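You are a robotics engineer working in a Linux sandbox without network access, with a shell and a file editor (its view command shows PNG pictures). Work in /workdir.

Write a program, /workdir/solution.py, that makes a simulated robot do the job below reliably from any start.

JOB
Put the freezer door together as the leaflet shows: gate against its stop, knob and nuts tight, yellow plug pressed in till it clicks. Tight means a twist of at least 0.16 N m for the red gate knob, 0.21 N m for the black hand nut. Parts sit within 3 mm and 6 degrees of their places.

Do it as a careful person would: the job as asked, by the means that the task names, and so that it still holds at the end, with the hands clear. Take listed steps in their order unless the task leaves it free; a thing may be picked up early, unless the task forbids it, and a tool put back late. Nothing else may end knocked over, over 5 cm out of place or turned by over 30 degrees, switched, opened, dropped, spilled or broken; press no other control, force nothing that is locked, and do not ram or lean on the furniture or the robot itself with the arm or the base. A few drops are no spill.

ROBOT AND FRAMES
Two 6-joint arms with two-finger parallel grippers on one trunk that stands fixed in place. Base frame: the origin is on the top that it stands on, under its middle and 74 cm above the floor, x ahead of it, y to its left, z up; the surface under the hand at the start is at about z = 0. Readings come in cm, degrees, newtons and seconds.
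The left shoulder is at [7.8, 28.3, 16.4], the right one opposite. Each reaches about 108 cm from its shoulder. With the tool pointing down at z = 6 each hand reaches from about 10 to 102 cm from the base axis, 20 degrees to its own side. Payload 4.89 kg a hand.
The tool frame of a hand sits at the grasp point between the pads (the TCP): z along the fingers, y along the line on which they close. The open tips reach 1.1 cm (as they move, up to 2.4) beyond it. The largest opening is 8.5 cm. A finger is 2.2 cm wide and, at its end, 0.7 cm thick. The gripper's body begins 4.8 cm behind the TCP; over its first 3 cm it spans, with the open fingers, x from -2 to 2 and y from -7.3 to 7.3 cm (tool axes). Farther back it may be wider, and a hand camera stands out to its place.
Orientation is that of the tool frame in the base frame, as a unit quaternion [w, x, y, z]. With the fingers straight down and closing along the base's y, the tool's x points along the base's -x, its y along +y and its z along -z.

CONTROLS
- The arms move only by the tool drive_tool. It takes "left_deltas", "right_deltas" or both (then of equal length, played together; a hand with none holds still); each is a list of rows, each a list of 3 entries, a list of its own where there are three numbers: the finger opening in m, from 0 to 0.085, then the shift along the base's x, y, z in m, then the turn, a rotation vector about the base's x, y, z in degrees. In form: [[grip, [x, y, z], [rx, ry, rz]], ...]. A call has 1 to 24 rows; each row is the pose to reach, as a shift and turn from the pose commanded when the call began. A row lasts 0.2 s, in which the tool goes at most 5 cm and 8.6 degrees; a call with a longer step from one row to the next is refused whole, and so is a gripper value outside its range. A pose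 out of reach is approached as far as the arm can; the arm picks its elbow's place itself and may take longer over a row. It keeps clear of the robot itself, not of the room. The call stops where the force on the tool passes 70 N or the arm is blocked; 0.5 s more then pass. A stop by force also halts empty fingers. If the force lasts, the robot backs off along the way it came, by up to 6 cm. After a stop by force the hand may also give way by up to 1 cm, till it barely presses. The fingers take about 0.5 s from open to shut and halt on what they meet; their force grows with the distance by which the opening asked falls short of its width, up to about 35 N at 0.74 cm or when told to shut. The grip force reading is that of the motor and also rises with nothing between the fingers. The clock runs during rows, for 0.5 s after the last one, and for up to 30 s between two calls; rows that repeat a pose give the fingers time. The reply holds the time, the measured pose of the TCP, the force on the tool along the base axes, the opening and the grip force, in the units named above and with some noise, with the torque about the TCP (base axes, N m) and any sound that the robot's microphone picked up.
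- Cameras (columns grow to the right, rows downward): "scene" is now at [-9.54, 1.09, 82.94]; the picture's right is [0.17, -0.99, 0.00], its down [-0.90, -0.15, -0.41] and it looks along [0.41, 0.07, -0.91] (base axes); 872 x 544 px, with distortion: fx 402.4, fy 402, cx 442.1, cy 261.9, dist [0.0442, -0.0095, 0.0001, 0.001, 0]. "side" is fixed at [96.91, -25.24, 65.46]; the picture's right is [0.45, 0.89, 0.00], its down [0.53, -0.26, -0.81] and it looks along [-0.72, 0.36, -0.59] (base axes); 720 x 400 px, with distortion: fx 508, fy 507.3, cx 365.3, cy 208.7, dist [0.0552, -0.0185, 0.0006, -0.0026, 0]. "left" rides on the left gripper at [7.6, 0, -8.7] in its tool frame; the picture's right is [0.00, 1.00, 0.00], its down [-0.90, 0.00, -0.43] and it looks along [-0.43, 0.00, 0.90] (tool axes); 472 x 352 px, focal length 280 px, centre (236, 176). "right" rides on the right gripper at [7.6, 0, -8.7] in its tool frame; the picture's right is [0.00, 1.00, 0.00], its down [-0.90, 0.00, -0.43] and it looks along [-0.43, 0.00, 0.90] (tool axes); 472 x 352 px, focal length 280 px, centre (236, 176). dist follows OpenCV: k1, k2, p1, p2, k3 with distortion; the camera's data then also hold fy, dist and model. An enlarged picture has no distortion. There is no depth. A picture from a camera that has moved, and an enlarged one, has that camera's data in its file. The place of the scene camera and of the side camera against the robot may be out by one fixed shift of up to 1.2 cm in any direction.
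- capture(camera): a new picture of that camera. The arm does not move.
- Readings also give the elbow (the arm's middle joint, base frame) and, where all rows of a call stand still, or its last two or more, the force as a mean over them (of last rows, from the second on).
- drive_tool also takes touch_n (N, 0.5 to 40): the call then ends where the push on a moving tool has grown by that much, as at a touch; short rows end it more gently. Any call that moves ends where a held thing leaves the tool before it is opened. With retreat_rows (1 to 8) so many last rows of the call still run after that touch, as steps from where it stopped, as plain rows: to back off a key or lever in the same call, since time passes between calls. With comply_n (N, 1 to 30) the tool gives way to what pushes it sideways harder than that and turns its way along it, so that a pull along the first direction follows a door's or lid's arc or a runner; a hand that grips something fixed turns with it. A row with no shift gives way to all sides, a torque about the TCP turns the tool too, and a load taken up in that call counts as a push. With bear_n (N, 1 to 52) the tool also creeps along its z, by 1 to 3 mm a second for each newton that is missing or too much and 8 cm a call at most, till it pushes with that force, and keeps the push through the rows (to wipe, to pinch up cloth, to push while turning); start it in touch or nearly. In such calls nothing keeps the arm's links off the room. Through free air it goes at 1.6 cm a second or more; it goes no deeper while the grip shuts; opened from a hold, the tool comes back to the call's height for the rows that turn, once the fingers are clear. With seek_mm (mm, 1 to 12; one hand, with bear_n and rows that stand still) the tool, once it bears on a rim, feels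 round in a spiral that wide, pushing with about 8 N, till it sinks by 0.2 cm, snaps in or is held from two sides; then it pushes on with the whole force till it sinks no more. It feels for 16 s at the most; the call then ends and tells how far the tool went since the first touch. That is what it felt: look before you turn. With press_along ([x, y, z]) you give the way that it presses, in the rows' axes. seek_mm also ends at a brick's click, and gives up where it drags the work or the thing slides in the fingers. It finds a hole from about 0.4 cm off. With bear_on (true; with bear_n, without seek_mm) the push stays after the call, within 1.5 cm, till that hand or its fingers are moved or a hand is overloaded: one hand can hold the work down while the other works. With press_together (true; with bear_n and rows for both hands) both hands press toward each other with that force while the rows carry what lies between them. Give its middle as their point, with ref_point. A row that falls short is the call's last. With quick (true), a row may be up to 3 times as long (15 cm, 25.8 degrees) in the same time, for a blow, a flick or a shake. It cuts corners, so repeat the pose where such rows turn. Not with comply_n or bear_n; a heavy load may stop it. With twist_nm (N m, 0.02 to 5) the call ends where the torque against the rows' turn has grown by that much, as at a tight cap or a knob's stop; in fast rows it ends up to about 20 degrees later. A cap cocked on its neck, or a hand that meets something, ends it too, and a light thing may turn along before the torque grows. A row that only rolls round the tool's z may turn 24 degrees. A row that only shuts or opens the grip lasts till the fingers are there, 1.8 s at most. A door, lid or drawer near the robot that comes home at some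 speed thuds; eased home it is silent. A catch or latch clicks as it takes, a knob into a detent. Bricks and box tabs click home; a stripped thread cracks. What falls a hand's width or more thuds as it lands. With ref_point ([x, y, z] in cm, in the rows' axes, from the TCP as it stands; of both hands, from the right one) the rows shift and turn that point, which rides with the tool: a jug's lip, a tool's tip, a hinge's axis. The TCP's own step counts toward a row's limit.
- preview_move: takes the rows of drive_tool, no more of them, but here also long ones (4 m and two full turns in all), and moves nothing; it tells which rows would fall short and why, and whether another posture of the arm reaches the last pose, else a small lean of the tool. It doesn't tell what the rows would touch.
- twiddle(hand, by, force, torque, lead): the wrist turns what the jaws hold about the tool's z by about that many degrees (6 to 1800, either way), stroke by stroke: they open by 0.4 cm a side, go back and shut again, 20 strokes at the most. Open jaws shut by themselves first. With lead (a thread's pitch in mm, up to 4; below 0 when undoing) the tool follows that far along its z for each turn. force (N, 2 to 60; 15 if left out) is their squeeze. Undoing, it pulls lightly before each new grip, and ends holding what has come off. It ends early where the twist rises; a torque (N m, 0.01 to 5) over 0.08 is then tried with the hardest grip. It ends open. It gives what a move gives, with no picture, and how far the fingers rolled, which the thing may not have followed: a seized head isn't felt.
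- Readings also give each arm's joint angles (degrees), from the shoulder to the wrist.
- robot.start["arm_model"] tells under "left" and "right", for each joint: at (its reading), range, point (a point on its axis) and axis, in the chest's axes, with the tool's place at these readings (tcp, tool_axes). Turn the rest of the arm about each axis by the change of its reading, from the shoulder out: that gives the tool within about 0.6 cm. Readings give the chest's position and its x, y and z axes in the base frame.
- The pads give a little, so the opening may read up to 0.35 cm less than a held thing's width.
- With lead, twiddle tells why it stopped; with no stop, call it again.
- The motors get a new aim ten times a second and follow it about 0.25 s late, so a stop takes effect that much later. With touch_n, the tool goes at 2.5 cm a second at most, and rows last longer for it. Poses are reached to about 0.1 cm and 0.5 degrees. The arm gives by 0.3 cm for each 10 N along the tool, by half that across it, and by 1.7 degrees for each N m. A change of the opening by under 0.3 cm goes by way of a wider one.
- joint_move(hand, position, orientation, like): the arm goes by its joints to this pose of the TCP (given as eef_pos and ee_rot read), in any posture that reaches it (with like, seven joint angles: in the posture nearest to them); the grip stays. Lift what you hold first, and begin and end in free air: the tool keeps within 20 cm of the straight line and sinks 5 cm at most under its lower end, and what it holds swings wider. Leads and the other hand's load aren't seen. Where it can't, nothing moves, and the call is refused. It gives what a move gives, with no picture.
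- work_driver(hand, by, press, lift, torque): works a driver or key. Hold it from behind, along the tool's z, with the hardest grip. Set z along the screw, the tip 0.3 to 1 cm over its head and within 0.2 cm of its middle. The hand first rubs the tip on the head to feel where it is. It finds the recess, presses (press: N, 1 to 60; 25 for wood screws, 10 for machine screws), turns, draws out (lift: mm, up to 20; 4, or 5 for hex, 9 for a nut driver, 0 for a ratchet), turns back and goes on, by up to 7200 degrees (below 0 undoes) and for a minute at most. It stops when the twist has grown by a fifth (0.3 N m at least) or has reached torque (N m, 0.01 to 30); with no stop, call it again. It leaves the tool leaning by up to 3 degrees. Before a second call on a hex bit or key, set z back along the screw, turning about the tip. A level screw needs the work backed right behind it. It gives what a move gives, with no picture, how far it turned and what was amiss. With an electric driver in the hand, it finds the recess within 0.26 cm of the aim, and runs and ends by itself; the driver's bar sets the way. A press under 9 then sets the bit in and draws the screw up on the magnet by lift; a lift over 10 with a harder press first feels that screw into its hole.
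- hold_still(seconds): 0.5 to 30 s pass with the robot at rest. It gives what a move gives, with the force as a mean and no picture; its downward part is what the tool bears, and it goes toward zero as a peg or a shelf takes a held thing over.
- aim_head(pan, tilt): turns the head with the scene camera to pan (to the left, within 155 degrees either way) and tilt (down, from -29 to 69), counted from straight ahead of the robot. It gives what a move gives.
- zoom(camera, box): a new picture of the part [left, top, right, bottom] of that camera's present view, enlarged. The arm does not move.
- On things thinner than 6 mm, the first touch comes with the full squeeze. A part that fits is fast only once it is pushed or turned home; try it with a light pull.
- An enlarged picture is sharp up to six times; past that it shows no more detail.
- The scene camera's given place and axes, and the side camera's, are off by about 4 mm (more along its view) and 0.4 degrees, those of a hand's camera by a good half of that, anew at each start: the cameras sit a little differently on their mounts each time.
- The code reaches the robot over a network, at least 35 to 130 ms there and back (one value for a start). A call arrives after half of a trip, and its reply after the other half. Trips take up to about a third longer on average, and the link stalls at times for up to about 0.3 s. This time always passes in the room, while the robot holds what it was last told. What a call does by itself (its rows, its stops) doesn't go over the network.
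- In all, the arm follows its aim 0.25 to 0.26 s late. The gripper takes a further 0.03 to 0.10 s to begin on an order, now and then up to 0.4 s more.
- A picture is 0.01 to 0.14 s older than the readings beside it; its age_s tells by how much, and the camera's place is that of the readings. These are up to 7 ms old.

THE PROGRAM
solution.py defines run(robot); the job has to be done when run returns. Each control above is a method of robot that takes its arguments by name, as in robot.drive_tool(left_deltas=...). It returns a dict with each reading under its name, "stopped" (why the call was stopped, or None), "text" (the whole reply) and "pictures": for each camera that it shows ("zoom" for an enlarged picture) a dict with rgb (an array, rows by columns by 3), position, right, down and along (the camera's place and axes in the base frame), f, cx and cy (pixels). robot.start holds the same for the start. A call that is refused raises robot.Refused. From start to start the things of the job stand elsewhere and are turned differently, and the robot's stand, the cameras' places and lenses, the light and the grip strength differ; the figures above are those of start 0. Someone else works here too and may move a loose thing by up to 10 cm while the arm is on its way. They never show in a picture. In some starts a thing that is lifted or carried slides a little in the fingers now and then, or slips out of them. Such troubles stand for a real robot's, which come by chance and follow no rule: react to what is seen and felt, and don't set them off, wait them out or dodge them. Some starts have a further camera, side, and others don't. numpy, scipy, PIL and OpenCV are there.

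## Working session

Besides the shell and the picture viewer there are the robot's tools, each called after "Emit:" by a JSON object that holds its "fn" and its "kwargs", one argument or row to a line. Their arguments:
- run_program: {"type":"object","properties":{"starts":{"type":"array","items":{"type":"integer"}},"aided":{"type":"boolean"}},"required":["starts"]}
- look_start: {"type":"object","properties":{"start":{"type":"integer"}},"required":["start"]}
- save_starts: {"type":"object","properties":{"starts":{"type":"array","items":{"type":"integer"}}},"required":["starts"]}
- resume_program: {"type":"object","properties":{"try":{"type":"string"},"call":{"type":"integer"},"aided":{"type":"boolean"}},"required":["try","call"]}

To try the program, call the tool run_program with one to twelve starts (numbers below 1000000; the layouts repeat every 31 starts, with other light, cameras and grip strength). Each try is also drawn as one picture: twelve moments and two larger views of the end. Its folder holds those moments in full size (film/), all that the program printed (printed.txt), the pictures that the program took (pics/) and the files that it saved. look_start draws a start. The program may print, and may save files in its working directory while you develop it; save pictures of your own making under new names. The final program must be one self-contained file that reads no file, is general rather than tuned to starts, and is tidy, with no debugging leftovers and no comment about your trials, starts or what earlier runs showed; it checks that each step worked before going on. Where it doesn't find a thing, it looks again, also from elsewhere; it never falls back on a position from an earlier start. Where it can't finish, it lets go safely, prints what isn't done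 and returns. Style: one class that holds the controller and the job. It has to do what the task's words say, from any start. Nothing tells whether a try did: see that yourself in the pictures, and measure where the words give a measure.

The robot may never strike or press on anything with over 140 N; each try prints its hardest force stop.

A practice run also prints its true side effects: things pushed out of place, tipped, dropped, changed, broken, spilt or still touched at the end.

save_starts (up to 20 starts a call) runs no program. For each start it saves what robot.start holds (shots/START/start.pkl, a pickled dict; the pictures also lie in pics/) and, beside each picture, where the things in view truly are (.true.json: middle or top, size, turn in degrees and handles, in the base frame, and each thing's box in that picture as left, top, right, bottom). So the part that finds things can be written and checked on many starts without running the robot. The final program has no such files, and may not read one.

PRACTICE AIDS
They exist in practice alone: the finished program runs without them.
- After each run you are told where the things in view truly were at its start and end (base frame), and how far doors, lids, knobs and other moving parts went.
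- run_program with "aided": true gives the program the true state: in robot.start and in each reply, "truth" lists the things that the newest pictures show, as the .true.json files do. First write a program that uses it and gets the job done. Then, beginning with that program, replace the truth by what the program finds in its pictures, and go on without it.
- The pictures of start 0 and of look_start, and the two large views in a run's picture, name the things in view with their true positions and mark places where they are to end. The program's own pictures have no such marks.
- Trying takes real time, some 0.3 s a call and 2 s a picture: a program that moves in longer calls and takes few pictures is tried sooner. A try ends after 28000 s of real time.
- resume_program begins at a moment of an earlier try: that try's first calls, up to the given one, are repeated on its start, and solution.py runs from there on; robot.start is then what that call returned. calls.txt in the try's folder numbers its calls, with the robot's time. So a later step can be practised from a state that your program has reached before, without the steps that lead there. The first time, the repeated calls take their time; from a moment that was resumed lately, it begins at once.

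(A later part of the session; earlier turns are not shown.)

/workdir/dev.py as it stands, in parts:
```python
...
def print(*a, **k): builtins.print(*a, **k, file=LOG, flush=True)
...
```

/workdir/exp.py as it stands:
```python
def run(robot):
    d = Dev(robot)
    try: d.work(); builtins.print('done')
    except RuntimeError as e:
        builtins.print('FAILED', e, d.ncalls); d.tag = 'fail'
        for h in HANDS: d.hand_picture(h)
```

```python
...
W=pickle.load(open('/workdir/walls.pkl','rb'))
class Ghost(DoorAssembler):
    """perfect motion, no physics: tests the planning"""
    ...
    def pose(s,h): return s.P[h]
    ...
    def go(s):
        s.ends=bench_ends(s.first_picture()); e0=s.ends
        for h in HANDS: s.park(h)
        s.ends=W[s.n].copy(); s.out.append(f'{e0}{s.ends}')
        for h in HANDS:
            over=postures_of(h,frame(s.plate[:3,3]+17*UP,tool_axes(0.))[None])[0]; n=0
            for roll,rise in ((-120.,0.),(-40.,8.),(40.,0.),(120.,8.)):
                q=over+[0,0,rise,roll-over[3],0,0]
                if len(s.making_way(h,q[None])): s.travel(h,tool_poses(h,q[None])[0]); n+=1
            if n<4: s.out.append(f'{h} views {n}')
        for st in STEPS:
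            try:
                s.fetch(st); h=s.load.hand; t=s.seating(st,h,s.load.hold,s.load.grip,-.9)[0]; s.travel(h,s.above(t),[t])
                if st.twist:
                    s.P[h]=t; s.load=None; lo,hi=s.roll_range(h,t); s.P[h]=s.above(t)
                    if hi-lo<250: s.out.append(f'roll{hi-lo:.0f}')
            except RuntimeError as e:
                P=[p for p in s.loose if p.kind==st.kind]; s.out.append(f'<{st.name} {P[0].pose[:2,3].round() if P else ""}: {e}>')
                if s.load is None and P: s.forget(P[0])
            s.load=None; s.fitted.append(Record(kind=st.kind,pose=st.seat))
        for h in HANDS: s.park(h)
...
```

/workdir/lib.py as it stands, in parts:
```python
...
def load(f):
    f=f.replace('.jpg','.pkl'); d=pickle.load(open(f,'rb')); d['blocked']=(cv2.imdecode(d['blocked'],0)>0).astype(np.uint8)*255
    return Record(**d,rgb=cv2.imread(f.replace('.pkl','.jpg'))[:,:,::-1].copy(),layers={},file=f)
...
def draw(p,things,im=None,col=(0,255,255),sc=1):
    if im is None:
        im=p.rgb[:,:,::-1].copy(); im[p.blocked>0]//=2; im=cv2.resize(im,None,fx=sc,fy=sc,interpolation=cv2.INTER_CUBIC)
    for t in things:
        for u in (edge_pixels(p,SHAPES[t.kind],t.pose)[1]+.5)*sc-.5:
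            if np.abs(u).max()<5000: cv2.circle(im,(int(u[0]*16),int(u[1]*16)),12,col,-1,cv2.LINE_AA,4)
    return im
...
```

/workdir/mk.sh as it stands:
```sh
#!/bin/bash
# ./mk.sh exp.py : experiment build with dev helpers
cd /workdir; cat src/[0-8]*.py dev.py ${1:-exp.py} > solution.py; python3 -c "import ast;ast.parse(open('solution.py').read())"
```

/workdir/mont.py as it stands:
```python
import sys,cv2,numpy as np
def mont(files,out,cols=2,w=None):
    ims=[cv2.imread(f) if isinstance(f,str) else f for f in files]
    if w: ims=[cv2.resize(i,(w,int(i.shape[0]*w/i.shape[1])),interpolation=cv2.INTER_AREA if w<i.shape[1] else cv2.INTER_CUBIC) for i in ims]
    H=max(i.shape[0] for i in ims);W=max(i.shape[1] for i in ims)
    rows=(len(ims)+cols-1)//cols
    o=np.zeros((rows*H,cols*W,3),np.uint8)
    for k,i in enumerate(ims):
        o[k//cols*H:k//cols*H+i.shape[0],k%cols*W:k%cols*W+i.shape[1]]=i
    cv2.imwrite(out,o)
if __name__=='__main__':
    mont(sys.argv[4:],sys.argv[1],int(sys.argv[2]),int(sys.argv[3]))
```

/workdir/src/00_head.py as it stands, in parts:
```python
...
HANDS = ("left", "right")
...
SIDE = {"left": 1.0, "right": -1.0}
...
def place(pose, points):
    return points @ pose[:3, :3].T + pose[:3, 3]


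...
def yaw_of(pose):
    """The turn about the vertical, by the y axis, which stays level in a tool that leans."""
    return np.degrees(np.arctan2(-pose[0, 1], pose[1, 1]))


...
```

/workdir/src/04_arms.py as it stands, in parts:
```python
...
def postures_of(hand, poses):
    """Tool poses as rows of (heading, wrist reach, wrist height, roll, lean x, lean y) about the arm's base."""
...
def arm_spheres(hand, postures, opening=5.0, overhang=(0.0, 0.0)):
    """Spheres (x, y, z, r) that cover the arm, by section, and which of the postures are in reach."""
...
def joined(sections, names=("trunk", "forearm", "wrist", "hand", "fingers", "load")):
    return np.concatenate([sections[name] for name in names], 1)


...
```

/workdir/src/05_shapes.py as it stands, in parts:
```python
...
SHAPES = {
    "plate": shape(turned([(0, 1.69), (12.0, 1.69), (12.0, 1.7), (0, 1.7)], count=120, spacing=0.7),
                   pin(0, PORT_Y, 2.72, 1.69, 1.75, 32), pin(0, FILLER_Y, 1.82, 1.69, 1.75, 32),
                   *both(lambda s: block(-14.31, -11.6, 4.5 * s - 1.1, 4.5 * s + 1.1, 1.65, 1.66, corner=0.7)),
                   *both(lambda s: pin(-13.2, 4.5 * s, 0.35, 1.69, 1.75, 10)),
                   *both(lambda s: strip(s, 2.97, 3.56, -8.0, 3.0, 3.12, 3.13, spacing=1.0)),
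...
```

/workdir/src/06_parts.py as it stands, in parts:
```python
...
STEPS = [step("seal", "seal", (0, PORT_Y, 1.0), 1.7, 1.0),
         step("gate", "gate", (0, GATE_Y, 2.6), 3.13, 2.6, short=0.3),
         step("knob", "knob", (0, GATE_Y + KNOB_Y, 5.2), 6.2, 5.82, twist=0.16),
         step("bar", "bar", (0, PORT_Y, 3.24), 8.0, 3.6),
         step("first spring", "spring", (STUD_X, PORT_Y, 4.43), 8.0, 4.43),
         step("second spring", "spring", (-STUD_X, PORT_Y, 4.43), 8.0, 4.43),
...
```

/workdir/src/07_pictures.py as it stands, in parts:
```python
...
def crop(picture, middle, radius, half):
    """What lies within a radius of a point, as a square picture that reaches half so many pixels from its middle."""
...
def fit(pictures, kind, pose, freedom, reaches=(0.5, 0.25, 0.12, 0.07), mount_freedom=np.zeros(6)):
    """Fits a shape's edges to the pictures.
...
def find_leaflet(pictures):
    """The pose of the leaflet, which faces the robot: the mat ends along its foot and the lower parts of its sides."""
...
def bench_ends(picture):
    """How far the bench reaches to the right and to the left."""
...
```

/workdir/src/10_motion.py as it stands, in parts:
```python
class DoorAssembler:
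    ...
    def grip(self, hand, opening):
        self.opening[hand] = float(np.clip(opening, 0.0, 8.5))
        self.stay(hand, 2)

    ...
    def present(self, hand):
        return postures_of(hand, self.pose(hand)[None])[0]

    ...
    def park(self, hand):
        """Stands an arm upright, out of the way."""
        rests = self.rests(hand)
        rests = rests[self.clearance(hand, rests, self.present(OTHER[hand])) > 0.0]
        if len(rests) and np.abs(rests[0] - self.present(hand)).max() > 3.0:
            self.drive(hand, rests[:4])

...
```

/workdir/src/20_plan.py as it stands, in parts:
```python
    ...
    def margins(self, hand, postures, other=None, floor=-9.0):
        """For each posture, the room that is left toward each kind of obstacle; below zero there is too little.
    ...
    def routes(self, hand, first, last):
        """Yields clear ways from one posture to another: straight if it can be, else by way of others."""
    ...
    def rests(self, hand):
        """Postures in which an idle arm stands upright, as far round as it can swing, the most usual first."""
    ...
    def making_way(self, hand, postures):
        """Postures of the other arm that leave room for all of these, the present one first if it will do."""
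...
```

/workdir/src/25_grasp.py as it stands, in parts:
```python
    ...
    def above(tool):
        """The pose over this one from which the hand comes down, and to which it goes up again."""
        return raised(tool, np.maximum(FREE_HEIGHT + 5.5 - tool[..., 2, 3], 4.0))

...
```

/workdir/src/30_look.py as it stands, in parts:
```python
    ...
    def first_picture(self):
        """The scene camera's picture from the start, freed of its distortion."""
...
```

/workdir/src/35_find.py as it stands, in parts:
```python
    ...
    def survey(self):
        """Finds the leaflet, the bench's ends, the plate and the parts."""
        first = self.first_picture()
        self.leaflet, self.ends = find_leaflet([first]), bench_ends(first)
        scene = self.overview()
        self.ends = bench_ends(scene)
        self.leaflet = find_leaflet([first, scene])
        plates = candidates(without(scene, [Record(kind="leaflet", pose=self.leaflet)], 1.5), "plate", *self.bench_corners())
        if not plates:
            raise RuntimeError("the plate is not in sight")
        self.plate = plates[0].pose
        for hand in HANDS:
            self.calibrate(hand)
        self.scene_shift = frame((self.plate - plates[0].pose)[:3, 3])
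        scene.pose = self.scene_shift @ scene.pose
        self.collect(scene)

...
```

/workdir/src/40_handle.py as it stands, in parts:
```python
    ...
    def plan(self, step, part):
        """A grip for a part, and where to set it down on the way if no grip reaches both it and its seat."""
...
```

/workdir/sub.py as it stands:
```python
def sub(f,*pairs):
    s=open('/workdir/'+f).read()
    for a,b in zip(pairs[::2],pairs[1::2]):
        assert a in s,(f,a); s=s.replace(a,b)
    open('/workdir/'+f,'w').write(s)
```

```bash
cd /workdir && cat > /tmp/t.py <<'EOF'
from sub import sub
sub('src/35_find.py','self.leaflet, self.ends = find_leaflet([first]), bench_ends(first)','self.leaflet = find_leaflet([first])')
sub('ghost.py',"s.ends=bench_ends(s.first_picture()); e0=s.ends","e0=''")
from ghost import *
for n in range(21):
    g=Ghost(n); o=[]
    for h in HANDS:
        w=joined(arm_spheres(h,g.present(h)[None])[0])[0,5:]; y=SIDE[h]*w[:,1]+w[:,3]; o.append('%.1f'%(abs(W[n][int(h=='left')])-y.max()))
        g.wall=99; g.park(h); o.append('%.1f'%g.wall)
    print(n,*o,end=' | ')
g=Ghost(14); print(g.present('left'),g.pose('left')[:3,3]); r=next(g.routes('left',g.present('left'),g.rests('left')[0])); w=joined(arm_spheres('left',np.vstack([g.present('left'),r]))[0]); y=w[...,1]+w[...,3]; print(y.max(1),y.argmax(1),r[:,:4])
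EOF
./py /tmp/t.py
```

```text
0 27.4 29.4 8.7 5.2 | 1 17.9 16.2 19.1 20.2 | 2 1.5 4.1 21.7 18.2 | 3 16.9 14.2 7.1 9.4 | 4 26.2 23.2 9.5 11.6 | 5 21.7 18.2 9.8 11.9 | 6 22.9 20.2 9.3 11.5 | 7 23.8 22.2 11.8 13.1 | 8 21.3 18.2 6.7 9.0 | 9 17.4 13.6 12.5 14.9 | 10 25.8 23.2 16.4 15.2 | 11 15.0 12.2 13.2 14.5 | 12 16.3 12.8 10.0 12.1 | 13 15.7 11.6 11.7 13.8 | 14 11.0 8.2 -4.8 -1.9 | 15 25.9 23.2 5.2 7.6 | 16 13.7 16.1 13.8 10.2 | 17 25.9 23.2 3.1 5.5 | 18 20.7 17.2 4.8 7.3 | 19 25.0 22.2 13.7 14.2 | 20 22.7 19.2 14.0 16.1 | [-36.09  60.81  51.08  36.09   0.    -0.  ] [47.24 -4.65 26.88]
[49.5 49.5 49.5 49.5 49.5 49.5 49.5 49.5 49.5 49.5 49.5 49.5 49.5 49.5] [0 0 0 0 0 0 0 0 0 0 0 0 0 0] [[-35.74  59.05  55.03  32.55]
 [-35.39  57.29  58.98  29.01]
 [-35.04  55.54  62.93  25.46]
 [-34.68  53.78  66.87  21.92]
 [-34.33  52.02  70.82  18.38]
 [-33.98  50.27  74.77  14.83]
 [-33.62  48.51  78.72  11.29]
 [-33.27  46.75  82.67   7.75]
 [-32.62  43.    84.54   6.2 ]
 [-31.96  39.25  86.4    4.65]
 [-31.31  35.5   88.27   3.1 ]
 [-30.65  31.75  90.13   1.55]
 [-30.    28.    92.     0.  ]]
```

```bash
cd /workdir && ./mk.sh
```

```text
(no output)
```

Emit:
{"fn": "run_program", "kwargs": {
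  "starts": [1,2,3,6,7,8,9,10,11,12],
  "aided": true
}}

```text
start 1: the program ran to its end; ended at 821 s after 503 calls; force stops 0; side effects: none; picture: runs/026_start1/film.png
truly, at the start (base frame, cm): round steel door plate middle [30.5, -2.2, 4.0], turned -89.0 degrees; red port seal middle [41.6, 25.6, 0.8], turned -80.0 degrees; white slide gate middle [13.8, 26.9, 1.8], turned -132.0 degrees; pressure bar middle [7.1, -14.6, 0.6], turned -31.0 degrees; gate spring middle [12.4, 1.1, 1.0], turned 95.0 degrees; gate spring middle [43.4, -23.8, 1.0], turned -105.0 degrees; steel chute middle [40.3, 39.4, 2.5], turned 0.0 degrees; steel filler neck middle [50.2, -28.1, 2.4], turned 166.0 degrees; black hand nut middle [19.4, -36.7, 0.9], turned -51.0 degrees; black hand nut middle [42.6, -40.1, 0.9], turned -87.0 degrees; red gate knob middle [36.5, 14.8, 1.5], turned -125.0 degrees; yellow filler plug middle [36.1, -21.3, 1.4], turned 52.0 degrees; door leaflet middle [63.1, -2.5, 13.3], turned -90.0 degrees; glove carton middle [68.0, 46.0, 6.0], turned -95.0 degrees
truly, at the end (base frame, cm): round steel door plate middle [30.4, -2.2, 4.0], turned -89.0 degrees; red port seal middle [25.6, -3.5, 1.8], turned -167.0 degrees; white slide gate middle [27.2, -3.5, 4.4], turned -89.0 degrees; pressure bar middle [25.7, -3.5, 3.8], turned -89.0 degrees; gate spring middle [25.5, 1.7, 5.4], turned 95.0 degrees; steel chute middle [20.7, -3.7, 4.2], turned -88.0 degrees; steel filler neck middle [38.6, -3.2, 3.5], turned 138.0 degrees; black hand nut middle [25.5, 1.7, 7.3], turned 3.0 degrees; black hand nut middle [25.8, -8.9, 7.3], turned -64.0 degrees; red gate knob middle [30.4, -3.5, 6.7], turned -122.0 degrees; yellow filler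 plug middle [38.6, -3.2, 6.6], turned 83.0 degrees
done

start 2: the program ran to its end; ended at 106 s after 60 calls; force stops 0; side effects: none; picture: runs/026_start2/film.png
truly, at the start (base frame, cm): round steel door plate middle [29.5, 3.6, 4.0], turned -2.0 degrees; red port seal middle [7.2, -26.1, 0.8], turned -17.0 degrees; white slide gate middle [36.6, -19.0, 1.8], turned 169.0 degrees; pressure bar middle [3.6, 26.8, 0.6], turned -166.0 degrees; gate spring middle [9.2, 1.1, 1.0], turned 133.0 degrees; gate spring middle [22.2, 26.4, 1.0], turned -176.0 degrees; steel chute middle [29.9, -29.3, 2.5], turned -2.0 degrees; steel filler neck middle [25.1, 43.4, 2.4], turned 53.0 degrees; black hand nut middle [31.2, 31.0, 0.9], turned -150.0 degrees; black hand nut middle [15.9, 25.2, 0.9], turned -6.0 degrees; red gate knob middle [-0.4, -15.2, 1.5], turned -63.0 degrees; yellow filler plug middle [8.0, 7.4, 1.4], turned -165.0 degrees
truly, at the end (base frame, cm): round steel door plate middle [29.5, 3.6, 4.0], turned -2.0 degrees; red port seal middle [7.2, -26.1, 0.8], turned -17.0 degrees; white slide gate middle [36.6, -19.0, 1.8], turned 169.0 degrees; pressure bar middle [3.6, 26.8, 0.6], turned -166.0 degrees; gate spring middle [9.2, 1.1, 1.0], turned 133.0 degrees; gate spring middle [22.2, 26.4, 1.0], turned -176.0 degrees; steel chute middle [29.9, -29.3, 2.5], turned -2.0 degrees; steel filler neck middle [25.1, 43.4, 2.4], turned 53.0 degrees; black hand nut middle [31.2, 31.0, 0.9], turned -150.0 degrees; black hand nut middle [15.9, 25.2, 0.9], turned -6.0 degrees; red gate knob middle [-0.4, -15.2, 1.5], turned -63.0 degrees; yellow filler plug middle [8.0, 7.4, 1.4], turned -165.0 degrees
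FAILED the left arm has no clear way 58

start 3: the program ran to its end; ended at 685 s after 444 calls; force stops 0; side effects: none; picture: runs/026_start3/film.png
truly, at the start (base frame, cm): round steel door plate middle [29.6, -6.1, 4.0], turned -95.0 degrees; red port seal middle [26.2, 34.3, 0.8], turned 86.0 degrees; white slide gate middle [9.7, 26.7, 1.8], turned 152.0 degrees; pressure bar middle [16.3, -35.4, 0.6], turned -102.0 degrees; gate spring middle [42.0, -25.8, 1.0], turned -110.0 degrees; gate spring middle [12.6, 0.8, 1.0], turned -107.0 degrees; steel chute middle [37.2, 24.5, 2.5], turned 7.0 degrees; steel filler neck middle [1.5, -27.6, 2.4], turned -53.0 degrees; black hand nut middle [23.2, -43.6, 0.9], turned 121.0 degrees; black hand nut middle [29.6, -42.2, 0.9], turned 95.0 degrees; red gate knob middle [31.5, 18.8, 1.5], turned -51.0 degrees; yellow filler plug middle [38.5, -36.2, 1.4], turned -82.0 degrees; door leaflet middle [57.7, -15.0, 13.3], turned -93.0 degrees
truly, at the end (base frame, cm): round steel door plate middle [29.5, -6.0, 4.0], turned -95.0 degrees; red port seal middle [24.6, -6.7, 1.8], turned 112.0 degrees; white slide gate middle [26.1, -6.9, 4.4], turned -96.0 degrees; pressure bar middle [24.7, -6.7, 3.8], turned -95.0 degrees; gate spring middle [24.1, -12.0, 5.4], turned -55.0 degrees; gate spring middle [25.2, -1.5, 5.4], turned -116.0 degrees; steel chute middle [19.7, -6.3, 4.2], turned -95.0 degrees; steel filler neck middle [37.6, -8.0, 3.5], turned 1.0 degrees; black hand nut middle [24.2, -12.0, 7.3], turned 67.0 degrees; black hand nut middle [25.2, -1.5, 7.3], turned 83.0 degrees; red gate knob middle [29.3, -7.2, 6.7], turned -110.0 degrees; yellow filler plug middle [37.6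, -8.0, 6.6], turned -57.0 degrees
done

start 6: the program ran to its end; ended at 176 s after 104 calls; force stops 0; side effects: door seal is still touched; picture: runs/026_start6/film.png
truly, at the start (base frame, cm): round steel door plate middle [34.3, -4.0, 4.0], turned -86.0 degrees; red port seal middle [46.4, 20.6, 0.8], turned 86.0 degrees; white slide gate middle [19.4, 18.6, 1.8], turned 10.0 degrees; pressure bar middle [1.8, -13.3, 0.6], turned 118.0 degrees; gate spring middle [46.1, -24.8, 1.0], turned -126.0 degrees; gate spring middle [12.4, -9.8, 1.0], turned 77.0 degrees; steel chute middle [21.2, 36.7, 2.5], turned -10.0 degrees; steel filler neck middle [36.1, -37.4, 2.4], turned 171.0 degrees; black hand nut middle [24.6, -42.1, 0.9], turned 64.0 degrees; black hand nut middle [34.1, -29.4, 0.9], turned 150.0 degrees; red gate knob middle [30.9, 17.1, 1.5], turned 49.0 degrees; yellow filler plug middle [40.3, -22.5, 1.4], turned -10.0 degrees; door leaflet middle [63.8, -3.4, 13.3], turned -85.0 degrees; glove carton middle [68.0, 46.0, 6.0], turned -95.0 degrees
truly, at the end (base frame, cm): round steel door plate middle [34.3, -4.0, 4.0], turned -86.0 degrees; red port seal middle [29.7, -5.6, 1.8], turned 6.0 degrees; white slide gate middle [19.4, 18.6, 1.8], turned 10.0 degrees; pressure bar middle [1.8, -13.3, 0.6], turned 118.0 degrees; gate spring middle [46.1, -24.8, 1.0], turned -126.0 degrees; gate spring middle [12.4, -9.8, 1.0], turned 77.0 degrees; steel chute middle [21.2, 36.7, 2.5], turned -10.0 degrees; steel filler neck middle [36.1, -37.4, 2.4], turned 171.0 degrees; black hand nut middle [24.6, -42.1, 0.9], turned 64.0 degrees; black hand nut middle [34.1, -29.4, 0.9], turned 150.0 degrees; red gate knob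 middle [30.9, 17.1, 1.5], turned 49.0 degrees; yellow filler plug middle [40.3, -22.5, 1.4], turned -10.0 degrees; door leaflet middle [63.8, -3.4, 13.3], turned -85.0 degrees
FAILED the seal does not go in 102

start 7: the program crashed; ended at 181 s after 111 calls; force stops 0; side effects: door knob is still touched; picture: runs/026_start7/film.png
truly, at the start (base frame, cm): round steel door plate middle [30.6, 4.5, 4.0], turned -89.0 degrees; red port seal middle [3.3, 10.2, 0.8], turned 48.0 degrees; white slide gate middle [33.8, 46.3, 1.8], turned 37.0 degrees; pressure bar middle [27.9, -23.6, 0.6], turned 92.0 degrees; gate spring middle [9.5, -5.8, 1.0], turned -71.0 degrees; gate spring middle [45.7, -1.0, 1.0], turned -132.0 degrees; steel chute middle [3.8, 27.9, 2.5], turned 134.0 degrees; steel filler neck middle [44.3, -18.2, 2.4], turned -66.0 degrees; black hand nut middle [19.1, -30.7, 0.9], turned 37.0 degrees; black hand nut middle [38.5, -28.5, 0.9], turned -55.0 degrees; red gate knob middle [31.9, 25.7, 1.5], turned -141.0 degrees; yellow filler plug middle [36.1, -18.1, 1.4], turned -75.0 degrees; door leaflet middle [61.8, 3.0, 13.3], turned -99.0 degrees; glove carton middle [68.0, 51.0, 6.0], turned -95.0 degrees
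truly, at the end (base frame, cm): round steel door plate middle [30.6, 4.5, 4.0], turned -89.0 degrees; red port seal middle [25.7, 3.2, 1.8], turned 19.0 degrees; white slide gate middle [27.6, 3.1, 4.4], turned -89.0 degrees; pressure bar middle [27.9, -23.6, 0.6], turned 92.0 degrees; gate spring middle [9.5, -5.8, 1.0], turned -71.0 degrees; gate spring middle [45.7, -1.0, 1.0], turned -132.0 degrees; steel chute middle [3.8, 27.9, 2.5], turned 134.0 degrees; steel filler neck middle [44.3, -18.2, 2.4], turned -66.0 degrees; black hand nut middle [19.1, -30.7, 0.9], turned 37.0 degrees; black hand nut middle [38.5, -28.5, 0.9], turned -55.0 degrees; red gate knob middle [30.8, 3.1, 7.3], turned -168.0 degrees; yellow filler plug middle [36.1, -18.1, 1.4], turned -75.0 degrees; door leaflet middle [61.8, 3.0, 13.3], turned -99.0 degrees
Traceback (most recent call last):
  File "solution.py", line 1444, in run
    try: d.work(); builtins.print('done')
         ~~~~~~^^
  File "solution.py", line 1348, in work
    self.assemble(step)
    ~~~~~~~~~~~~~^^^^^^
  File "solution.py", line 1439, in assemble
    self.tag = step.kind; return super().assemble(step)
                                 ~~~~~~~~~~~~~~~~^^^^^^
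  File "solution.py", line 1317, in assemble
    self.seat(step)
    ~~~~~~~~~^^^^^^
  File "solution.py", line 1230, in seat
    self.trace("sought", step, reply)
    ~~~~~~~~~~^^^^^^^^^^^^^^^^^^^^^^^
  File "solution.py", line 1429, in trace
    elif what in ('touched', 'sought'): print(pre, (inv(self.plate @ a[0].seat) @ self.held().pose)[:3, 3], 'z%.2f' % self.held().pose[2, 3], self.force(self.load.hand), *[r['stopped'][:70] for r in a[1:]])
                                                                                                                                                                            ~~~~~~~~~~~~^^^^^
TypeError: 'NoneType' object is not subscriptable

start 8: the program ran to its end; ended at 165 s after 104 calls; force stops 0; side effects: door seal is still touched; picture: runs/026_start8/film.png
truly, at the start (base frame, cm): round steel door plate middle [29.2, 1.4, 4.0], turned -91.0 degrees; red port seal middle [49.2, 21.9, 0.8], turned -92.0 degrees; white slide gate middle [24.0, 26.0, 1.8], turned 67.0 degrees; pressure bar middle [14.0, -28.5, 0.6], turned 110.0 degrees; gate spring middle [29.8, -17.8, 1.0], turned 107.0 degrees; gate spring middle [21.7, -21.3, 1.0], turned 2.0 degrees; steel chute middle [44.6, 1.7, 2.5], turned -81.0 degrees; steel filler neck middle [44.8, -17.6, 2.4], turned -84.0 degrees; black hand nut middle [32.6, -25.6, 0.9], turned -31.0 degrees; black hand nut middle [43.1, -35.4, 0.9], turned -72.0 degrees; red gate knob middle [35.2, 20.7, 1.5], turned -33.0 degrees; yellow filler plug middle [34.1, -34.1, 1.4], turned -134.0 degrees; door leaflet middle [61.9, -9.4, 13.3], turned -83.0 degrees
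truly, at the end (base frame, cm): round steel door plate middle [29.2, 1.4, 4.0], turned -91.0 degrees; red port seal middle [24.4, 0.5, 1.8], turned -171.0 degrees; white slide gate middle [24.0, 26.0, 1.8], turned 67.0 degrees; pressure bar middle [14.0, -28.5, 0.6], turned 110.0 degrees; gate spring middle [29.8, -17.8, 1.0], turned 107.0 degrees; gate spring middle [21.7, -21.3, 1.0], turned 2.0 degrees; steel chute middle [44.6, 1.7, 2.5], turned -81.0 degrees; steel filler neck middle [44.8, -17.6, 2.4], turned -84.0 degrees; black hand nut middle [32.6, -25.6, 0.9], turned -31.0 degrees; black hand nut middle [43.1, -35.4, 0.9], turned -72.0 degrees; red gate knob middle [35.2, 20.7, 1.5], turned -33.0 degrees; yellow filler plug middle [34.1, -34.1, 1.4], turned -134.0 degrees; door leaflet middle [61.9, -9.4, 13.3], turned -83.0 degrees
FAILED the seal does not go in 102

start 9: the program ran to its end; ended at 751 s after 448 calls; force stops 0; side effects: none; picture: runs/026_start9/film.png
truly, at the start (base frame, cm): round steel door plate middle [30.0, -4.8, 4.0], turned -90.0 degrees; red port seal middle [9.4, -5.6, 0.8], turned -145.0 degrees; white slide gate middle [17.8, 17.2, 1.8], turned -65.0 degrees; pressure bar middle [23.7, -27.2, 0.6], turned 164.0 degrees; gate spring middle [40.5, -48.6, 1.0], turned 14.0 degrees; gate spring middle [23.8, -37.5, 1.0], turned 84.0 degrees; steel chute middle [33.3, 19.5, 2.5], turned -170.0 degrees; steel filler neck middle [46.9, -17.3, 2.4], turned -148.0 degrees; black hand nut middle [38.6, -35.6, 0.9], turned -66.0 degrees; black hand nut middle [32.2, -39.8, 0.9], turned 18.0 degrees; red gate knob middle [30.5, 12.5, 1.5], turned -89.0 degrees; yellow filler plug middle [38.5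, -23.9, 1.4], turned -39.0 degrees; door leaflet middle [63.5, -6.5, 13.3], turned -90.0 degrees
truly, at the end (base frame, cm): round steel door plate middle [30.0, -4.8, 4.0], turned -90.0 degrees; red port seal middle [25.2, -5.9, 1.8], turned -122.0 degrees; white slide gate middle [26.5, -6.0, 4.4], turned -90.0 degrees; pressure bar middle [25.1, -6.0, 3.8], turned 90.0 degrees; gate spring middle [25.2, -0.7, 5.4], turned 102.0 degrees; gate spring middle [25.1, -11.3, 5.4], turned 83.0 degrees; steel chute middle [20.2, -6.0, 4.2], turned -90.0 degrees; steel filler neck middle [38.2, -6.0, 3.5], turned -145.0 degrees; black hand nut middle [25.2, -11.3, 7.3], turned -61.0 degrees; black hand nut middle [25.2, -0.7, 7.3], turned -33.0 degrees; red gate knob middle [29.7, -6.0, 6.7], turned -141.0 degrees; yellow filler plug middle [38.2, -6.0, 6.6], turned -10.0 degrees
done

start 10: the program crashed; ended at 223 s after 138 calls; force stops 0; side effects: door knob is still touched; picture: runs/026_start10/film.png
truly, at the start (base frame, cm): round steel door plate middle [37.4, 4.9, 4.0], turned 83.0 degrees; red port seal middle [13.1, 11.3, 0.8], turned 144.0 degrees; white slide gate middle [39.5, 31.9, 1.8], turned -176.0 degrees; pressure bar middle [7.7, -16.4, 0.6], turned 95.0 degrees; gate spring middle [37.8, -29.6, 1.0], turned 42.0 degrees; gate spring middle [34.6, -26.1, 1.0], turned -178.0 degrees; steel chute middle [16.9, 30.3, 2.5], turned 51.0 degrees; steel filler neck middle [14.4, -2.1, 2.4], turned -127.0 degrees; black hand nut middle [24.0, -19.6, 0.9], turned 75.0 degrees; black hand nut middle [36.5, -40.2, 0.9], turned 84.0 degrees; red gate knob middle [28.7, 28.7, 1.5], turned -158.0 degrees; yellow filler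 plug middle [47.0, -20.5, 1.4], turned 123.0 degrees; door leaflet middle [65.1, 1.5, 13.3], turned -88.0 degrees
truly, at the end (base frame, cm): round steel door plate middle [37.4, 4.9, 4.0], turned 83.0 degrees; red port seal middle [42.3, 5.4, 1.8], turned -67.0 degrees; white slide gate middle [40.1, 6.2, 4.9], turned 93.0 degrees; pressure bar middle [7.7, -16.4, 0.6], turned 95.0 degrees; gate spring middle [37.8, -29.6, 1.0], turned 42.0 degrees; gate spring middle [34.6, -26.1, 1.0], turned -178.0 degrees; steel chute middle [16.9, 30.3, 2.5], turned 51.0 degrees; steel filler neck middle [14.4, -2.1, 2.4], turned -127.0 degrees; black hand nut middle [24.0, -19.6, 0.9], turned 75.0 degrees; black hand nut middle [36.5, -40.2, 0.9], turned 84.0 degrees; red gate knob middle [36.8, 5.8, 7.5], turned -162.0 degrees; yellow filler plug middle [47.0, -20.5, 1.4], turned 123.0 degrees; door leaflet middle [65.1, 1.5, 13.3], turned -88.0 degrees
Traceback (most recent call last):
  File "solution.py", line 1444, in run
    try: d.work(); builtins.print('done')
         ~~~~~~^^
  File "solution.py", line 1348, in work
    self.assemble(step)
    ~~~~~~~~~~~~~^^^^^^
  File "solution.py", line 1439, in assemble
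    self.tag = step.kind; return super().assemble(step)
                                 ~~~~~~~~~~~~~~~~^^^^^^
  File "solution.py", line 1317, in assemble
    self.seat(step)
    ~~~~~~~~~^^^^^^
  File "solution.py", line 1230, in seat
    self.trace("sought", step, reply)
    ~~~~~~~~~~^^^^^^^^^^^^^^^^^^^^^^^
  File "solution.py", line 1429, in trace
    elif what in ('touched', 'sought'): print(pre, (inv(self.plate @ a[0].seat) @ self.held().pose)[:3, 3], 'z%.2f' % self.held().pose[2, 3], self.force(self.load.hand), *[r['stopped'][:70] for r in a[1:]])
                                                                                                                                                                            ~~~~~~~~~~~~^^^^^
TypeError: 'NoneType' object is not subscriptable

start 11: the program ran to its end; ended at 162 s after 104 calls; force stops 0; side effects: door seal is still touched; picture: runs/026_start11/film.png
truly, at the start (base frame, cm): round steel door plate middle [26.2, -5.8, 4.0], turned 180.0 degrees; red port seal middle [44.6, 16.4, 0.8], turned 36.0 degrees; white slide gate middle [19.9, 29.5, 1.8], turned 159.0 degrees; pressure bar middle [5.2, -15.8, 0.6], turned -135.0 degrees; gate spring middle [12.9, -28.7, 1.0], turned 162.0 degrees; gate spring middle [27.7, -25.0, 1.0], turned 156.0 degrees; steel chute middle [14.6, 16.6, 2.5], turned 59.0 degrees; steel filler neck middle [27.4, -49.8, 2.4], turned 168.0 degrees; black hand nut middle [32.2, -26.5, 0.9], turned -17.0 degrees; black hand nut middle [43.2, -45.6, 0.9], turned 103.0 degrees; red gate knob middle [25.4, 16.9, 1.5], turned 152.0 degrees; yellow filler plug middle [43.5, -25.7, 1.4], turned 84.0 degrees; door leaflet middle [62.7, -9.9,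 13.3], turned -85.0 degrees
truly, at the end (base frame, cm): round steel door plate middle [26.2, -5.8, 4.0], turned 180.0 degrees; red port seal middle [25.1, -1.0, 1.8], turned 68.0 degrees; white slide gate middle [19.9, 29.5, 1.8], turned 159.0 degrees; pressure bar middle [5.2, -15.8, 0.6], turned -135.0 degrees; gate spring middle [12.9, -28.7, 1.0], turned 162.0 degrees; gate spring middle [27.7, -25.0, 1.0], turned 156.0 degrees; steel chute middle [14.6, 16.6, 2.5], turned 59.0 degrees; steel filler neck middle [27.4, -49.8, 2.4], turned 168.0 degrees; black hand nut middle [32.2, -26.5, 0.9], turned -17.0 degrees; black hand nut middle [43.2, -45.6, 0.9], turned 103.0 degrees; red gate knob middle [25.4, 16.9, 1.5], turned 152.0 degrees; yellow filler plug middle [43.5, -25.7, 1.4], turned 84.0 degrees; door leaflet middle [62.7, -9.9, 13.3], turned -85.0 degrees
FAILED the seal does not go in 102

start 12: the program crashed; ended at 178 s after 121 calls; force stops 0; side effects: door knob is still touched; picture: runs/026_start12/film.png
truly, at the start (base frame, cm): round steel door plate middle [28.8, -5.9, 4.0], turned -90.0 degrees; red port seal middle [20.0, 13.6, 0.8], turned -87.0 degrees; white slide gate middle [3.1, 18.6, 1.8], turned 59.0 degrees; pressure bar middle [3.0, -21.3, 0.6], turned 2.0 degrees; gate spring middle [12.9, -20.7, 1.0], turned 80.0 degrees; gate spring middle [9.6, 3.2, 1.0], turned 34.0 degrees; steel chute middle [34.8, 26.1, 2.5], turned 79.0 degrees; steel filler neck middle [32.9, -35.6, 2.4], turned 95.0 degrees; black hand nut middle [24.8, -28.9, 0.9], turned 176.0 degrees; black hand nut middle [33.7, -45.7, 0.9], turned 164.0 degrees; red gate knob middle [40.4, 14.5, 1.5], turned -99.0 degrees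; yellow filler plug middle [37.6, -28.9, 1.4], turned -102.0 degrees; door leaflet middle [58.1, -4.1, 13.3], turned -85.0 degrees
truly, at the end (base frame, cm): round steel door plate middle [28.8, -5.9, 4.0], turned -90.0 degrees; red port seal middle [23.9, -7.1, 1.8], turned -55.0 degrees; white slide gate middle [25.2, -5.8, 6.4], turned -104.0 degrees; pressure bar middle [3.0, -21.3, 0.6], turned 2.0 degrees; gate spring middle [12.9, -20.7, 1.0], turned 80.0 degrees; gate spring middle [9.6, 3.2, 1.0], turned 34.0 degrees; steel chute middle [34.8, 26.1, 2.5], turned 79.0 degrees; steel filler neck middle [32.9, -35.6, 2.4], turned 95.0 degrees; black hand nut middle [24.8, -28.9, 0.9], turned 176.0 degrees; black hand nut middle [33.7, -45.7, 0.9], turned 164.0 degrees; red gate knob middle [29.1, -7.4, 7.3], turned -129.0 degrees; yellow filler plug middle [37.6, -28.9, 1.4], turned -102.0 degrees; door leaflet middle [58.1, -4.1, 13.3], turned -85.0 degrees
Traceback (most recent call last):
  File "solution.py", line 1444, in run
    try: d.work(); builtins.print('done')
         ~~~~~~^^
  File "solution.py", line 1348, in work
    self.assemble(step)
    ~~~~~~~~~~~~~^^^^^^
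  File "solution.py", line 1439, in assemble
    self.tag = step.kind; return super().assemble(step)
                                 ~~~~~~~~~~~~~~~~^^^^^^
  File "solution.py", line 1317, in assemble
    self.seat(step)
    ~~~~~~~~~^^^^^^
  File "solution.py", line 1230, in seat
    self.trace("sought", step, reply)
    ~~~~~~~~~~^^^^^^^^^^^^^^^^^^^^^^^
  File "solution.py", line 1429, in trace
    elif what in ('touched', 'sought'): print(pre, (inv(self.plate @ a[0].seat) @ self.held().pose)[:3, 3], 'z%.2f' % self.held().pose[2, 3], self.force(self.load.hand), *[r['stopped'][:70] for r in a[1:]])
                                                                                                                                                                            ~~~~~~~~~~~~^^^^^
TypeError: 'NoneType' object is not subscriptable
```

```bash
cd /workdir; c() { sed 's/  */ /g; s/\[ /[/g; s/ \]/]/g' | cut -c1-${1:-170}; }; echo 6; head -9 runs/026_start6/log.txt | c; for s in 7 10 12; do echo $s; grep -A9 "PICK knob" runs/026_start$s/log.txt | tail -6 | c; done; echo 2; tail -8 runs/026_start2/log.txt | c 250; grep -h "sought" runs/026*/log.txt | sed 's/.*\] //' | sort | uniq -c
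```

```text
6
 42 look s0.79 a0.89 v1.00 [46.4 20.62] err[0. 0.02 -0.02] yaw0 tilt0
 42 PICK seal left lean0 w0.9
 47 gripped a0.69 [-0.18 -0.09 0.] g32 err[-0.19 0.02 -0.02] yaw0 tilt0
 49 load a0.63 v0.56 d [0.08 -0.01 -0.2] [0. -1.89 -0.] w 0.89 err[0.02 0.05 0.02] yaw0 tilt0
 54 load [z -0.22 a0.69] a0.73 v0.56 d [0.07 -0.01 -0.2] [-0.03 -2.35 -0.] w 0.89 err[0.03 -0.05 0.] yaw0 tilt0
 54 plate a0.90 v0.55 moved [0.03 0.01] 0.16
 57 touched [0. -0.09 0.65] z1.65 [-0.3 0.7 0.6]
 58 sought [0.01 0.08 0.26] z1.26 [0.2 0.7 -0.1] stopped in row 3 (left hand): it sank and bears again, or is held from
 58 TROUBLE the seal does not go in
7
 97 PICK knob left lean0 w2.9
 102 gripped a0.86 [0.03 0.04 0.] g26 err[0.01 -0.01 -0.05] yaw0 tilt0
 104 load a0.94 v0.60 d [-0.13 0.01 0.2] [0. -0.41 -0.] w 2.9 err[0.01 0.04 -0.03] yaw0 tilt0
 107 load [z 0.06 a0.76] a0.77 v0.58 d [-0.04 0. 0.11] [0.01 -0.16 0.] w 2.9 err[0.02 -0.05 0.02] yaw0 tilt0
 107 plate a0.79 v0.46 moved [-0. -0.02] -0.11
 110 touched [-0.04 -0. 0.92] z6.12 [0.2 0.4 1.]
10
 124 PICK knob right lean0 w2.9
 129 gripped a0.71 [0. -0.01 -0.] g39 err[0.07 0.1 -0.05] yaw0 tilt0
 131 load a0.88 v0.57 d [-0.06 -0. 0.12] [-0. -1.32 0.] w 2.86 err[0.05 0.1 0.03] yaw0 tilt0
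 134 load [z 0.06 a0.76] a0.79 v0.57 d [0. -0. 0.06] [-0.01 -1.15 -0.] w 2.86 err[0.01 0. -0.03] yaw0 tilt0
 134 plate a0.84 v0.48 moved [-0.02 0.01] 0.45
 137 touched [-0.01 -0.02 0.98] z6.18 [-0.2 -0.3 1.1]
12
 97 plate a0.86 v0.60 moved [-0.01 -0.01] -0.35
 100 touched [0.09 -0.03 1.17] z6.37 [-0.4 -0.2 0.5]
 101 sought [-0.26 0.03 0.92] z6.12 [0.9 -0.4 1.3] stopped in row 3 (left hand): it sank and bears again, or is held from
 101 TROUBLE the knob does not go in
 108 load [z 0.18 a0.84] a0.94 v0.53 d [-0.03 -0. 0.21] [-0. -3.16 0.] w 2.86 err[0. 0.07 0.2] yaw0 tilt2
 108 plate a0.78 v0.42 moved [0.01 -0.] 0.00
2
 42 TROUBLE the left arm has no clear way
 46 TROUBLE the left arm has no clear way
 50 TROUBLE the left arm has no clear way
 54 TROUBLE the left arm has no clear way
 58 TROUBLE the left arm has no clear way
     25 stopped in row 3 (left hand): it sank and bears again, or is held from
      5 stopped in row 3 (right hand): it sank and bears again, or is held fro
```

```bash
cd /workdir && cat > /tmp/t.py <<'EOF'
from lib import *
import mont,os
ims=[]
def inhand(f,sc=1.6):
    p=load(f); g=p.load.grip; p.pose=p.mounts[p.cam]; v=crop(p,place(g,SHAPES[p.load.kind].middle),SHAPES[p.load.kind].radius+.9,210); v.blocked*=0
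    return draw(v,[Record(kind=p.load.kind,pose=g)])
for s in (6,8,1): ims.append(inhand(sorted(glob.glob(f'runs/026_start{s}/p*seal_lifted.pkl'))[0]))
for s in (7,10,12):
    im=cv2.imread(f'runs/026_start{s}/film.png')[600:,690:1230]; ims.append(im)
mont.mont(ims,'/tmp/m.png',3,420)
EOF
./py /tmp/t.py; grep -E "gate|pushed|touched|sought" runs/026_start1{0,2}/log.txt | sed 's/  */ /g' | cut -c15-150 | head -20; grep -h gripped runs/026*/log.txt | grep -o "g[0-9][0-9]" | sort | uniq -c | tr '\n' ' '
```

```text
10/log.txt: 57 touched [0.02 0.09 0.22] z1.22 [-0.3 -0.4 1. ]
10/log.txt: 58 sought [0.13 0.02 0.21] z1.21 [-1. -1.2 0.9] stopped in row 3 (left hand): it sank and bears again, or is held from
10/log.txt: 67 touched [-0.02 -0.04 0.21] z1.21 [-0.6 -0.9 0.2]
10/log.txt: 68 sought [-0.05 0.1 0.2 ] z1.20 [-0.4 0.6 0.7] stopped in row 3 (left hand): it sank and bears again, or is held from
10/log.txt: 77 touched [0.08 0.02 0.19] z1.19 [ 0.6 -0.6 0.4]
10/log.txt: 78 sought [-0.05 -0.06 0.16] z1.16 [-0.6 0.8 0.4] stopped in row 3 (left hand): it sank and bears again, or is held from
10/log.txt: 86 PICK gate left lean0 w3.2
10/log.txt: 99 touched [ 0.03 0.29 -0.02] z2.58 [ 0.2 -0.5 1.2]
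10/log.txt: 100 pushed [ 0.02 -3.46 2.62]
10/log.txt: 104 inspect gate a0.91 v1.00 [ 0.02 0.09 -0.11] tilt0.5 err[ 0.09 -0.06 -0. ] yaw-0 tilt0 t166 real256
10/log.txt: 137 touched [-0.01 -0.02 0.98] z6.18 [-0.2 -0.3 1.1]
12/log.txt: 55 touched [-0.06 -0.04 0.02] z1.02 [-0.7 -0.3 0.4]
12/log.txt: 64 PICK gate right lean0 w3.2
12/log.txt: 77 touched [0.01 0.17 0.06] z2.66 [-0.2 0.5 -0.1]
12/log.txt: 78 pushed [ 0.01 -3.45 2.62]
12/log.txt: 82 inspect gate a0.91 v1.00 [ 0.04 0.06 -0.07] tilt0.3 err[-0.01 0.04 0. ] yaw0 tilt0 t108 real173
12/log.txt: 100 touched [ 0.09 -0.03 1.17] z6.37 [-0.4 -0.2 0.5]
12/log.txt: 101 sought [-0.26 0.03 0.92] z6.12 [ 0.9 -0.4 1.3] stopped in row 3 (left hand): it sank and bears again, or is held from
12/log.txt: 120 touched [-0.06 0.05 1.22] z6.42 [-0.3 0.7 -0.2]
      2 g23       2 g25       6 g26       9 g27       2 g29      10 g30       1 g32       4 g35       1 g38       6 g39       8 g40 
```

View /tmp/m.png

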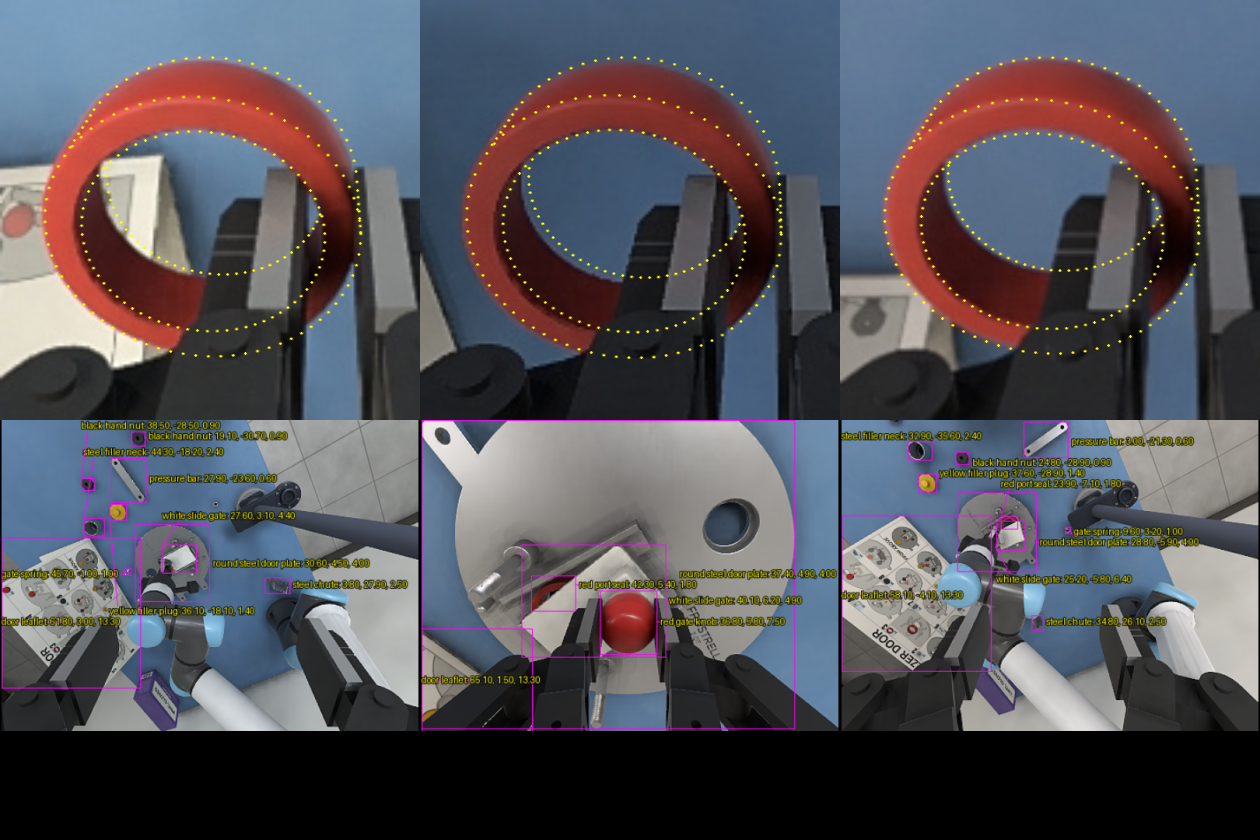

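```bash
cd /workdir && grep -h TROUBLE runs/026_start{1,3,9,7,10}/log.txt | sed 's/^ *[0-9]* //' | sort | uniq -c; grep -h "twists" runs/026_start{1,3,9}/log.txt | sed 's/.*twists//; s/  */ /g' | cut -c1-200; cat > /tmp/t.py <<'EOF'
from ghost import *
D={}
for f in sorted(glob.glob('runs/02[56]*/p*.pkl')):
    d=pickle.load(open(f,'rb'))
    if d['tag'].endswith('lifted'):
        g=sorted(glob.glob(f[:f.rindex('/')+1]+'p%03d*.pkl'%(int(f[f.rindex('/')+2:][:3])-1)))[0]; p=load(g); L=p.load; p.pose=p.mounts[p.cam]
        r=fit([p],L.kind,L.grip,(.1,.1,0,0,0,0),(.3,.15,.07)); r2=fit([p],L.kind,r.pose,(.3,.1,.3,0,0,0),(.15,.07))
        s=np.sign(L.grip[1,3]) if L.kind in('seal','chute') else 1
        D.setdefault(L.kind,[]).append([*((r.pose-L.grip)[:2,3]*[1,s]),r.agree,*(r2.pose-r.pose)[[0,2],3],r2.agree])
for k,v in D.items(): print(k,len(v),np.mean(v,0),np.std(v,0))
p=load(sorted(glob.glob('runs/026_start2/p*fail.pkl'))[0]); sc=load(glob.glob('runs/026_start2/p*scene*.pkl')[0])
g=Ghost(2); print(g.leaflet[:2,3],yaw_of(g.leaflet)); g.P=dict(p.tools); g.ends=bench_ends(sc); g.leaflet=find_leaflet([g.first_picture(),sc]); print(g.ends,g.leaflet[:2,3],yaw_of(g.leaflet))
part=[q for q in g.loose if q.kind=='seal'][0]; w,so=g.plan(STEPS[0],part); t=part.pose@inv(w.grip); q=postures_of(w.hand,np.array([g.above(t),t]))
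print(w.hand,q[0],g.present('left'),g.present('right'),g.making_way(w.hand,q)[:3], g.margins('left',g.present('left'),g.present('right')))
EOF
./py /tmp/t.py
```

```text
      1 TROUBLE the fingers did not close on the knob
      4 TROUBLE the fingers did not close on the nut
      1 TROUBLE the gate does not go in
      1 TROUBLE the left arm was stopped on its way
      3 TROUBLE the seal does not go in
 [0. 0.12 0.21 0.21 0.21 0.23 0.27 0.28]
 [0. 0.15 0.12 0.09 0.11 0.15 0.16 0.2 0.27 0.27 0.22 0.34 0.19 0.23 0.37 0.21 0.45 0.44]
 [0. 0.09 0.06 0.15 0.14 0.17 0.21 0.15 0.23 0.27 0.24 0.17 0.37 0.32]
 [0. 0.06 0.14 0.12 0.1 0.2 0.23 0.23 0.23 0.27 0.26]
 [0. 0.03 0.07 0.12 0.12 0.2 0.17 0.23 0.18 0.22 0.18 0.27 0.28 0.4 0.33]
 [0. 0.1 0.09 0.09 0.15 0.15 0.13 0.08 0.19 0.25 0.2 0.18 0.25 0.39 0.4 ]
 [0. 0.24 0.27 0.26]
 [0. 0.14 0.21 0.2 0.18 0.28 0.23 0.32 0.2 0.26 0.35 0.22 0.35 0.37]
 [0. 0.09 0.11 0.13 0.13 0.18 0.11 0.18 0.22 0.17 0.34 0.17 0.19 0.27 0.19 0.3 0.33]
seal 15 [-0.05  0.05  0.64 -0.03  0.03  0.69] [0.1  0.03 0.12 0.03 0.06 0.12]
gate 11 [-0.01  0.02  0.83 -0.02  0.06  0.89] [0.03 0.03 0.13 0.04 0.07 0.09]
knob 9 [ 0.02  0.    0.79 -0.07  0.11  0.9 ] [0.02 0.03 0.08 0.02 0.05 0.05]
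bar 7 [-0.01  0.01  0.93  0.   -0.01  0.92] [0.03 0.02 0.02 0.01 0.03 0.02]
spring 15 [-0.02 -0.01  0.72 -0.02  0.02  0.73] [0.03 0.02 0.1  0.03 0.04 0.09]
nut 13 [-0.04  0.01  0.84 -0.09  0.11  0.92] [0.03 0.02 0.08 0.06 0.08 0.05]
chute 4 [ 0.   -0.01  0.92 -0.01  0.04  0.92] [0.01 0.01 0.02 0.01 0.03 0.02]
neck 4 [-0.02  0.01  0.82  0.02 -0.03  0.84] [0.03 0.04 0.08 0.04 0.05 0.08]
plug 4 [ 0.01  0.01  0.65 -0.    0.01  0.64] [0.03 0.03 0.03 0.01 0.03 0.03]
[-8. 14.] 172.0
[-65.  66.] [-8.   8.8] 173.88000000000002
left [-79.51  67.28  39.2    2.51   0.    -0.  ] [-40.36  28.39  91.82   0.38  -0.08   0.21] [99.89 27.94 91.89  0.25  0.16 -0.01] [[ 99.89  27.94  91.89   0.25   0.16  -0.01]
 [100.    28.    92.     0.     0.     0.  ]
 [ 70.    38.    84.     0.     0.     0.  ]] [[19.53 25.48 25.12  7.22 16.82  1.53 14.21 67.96 67.56 74.56 99.   27.36]]
```

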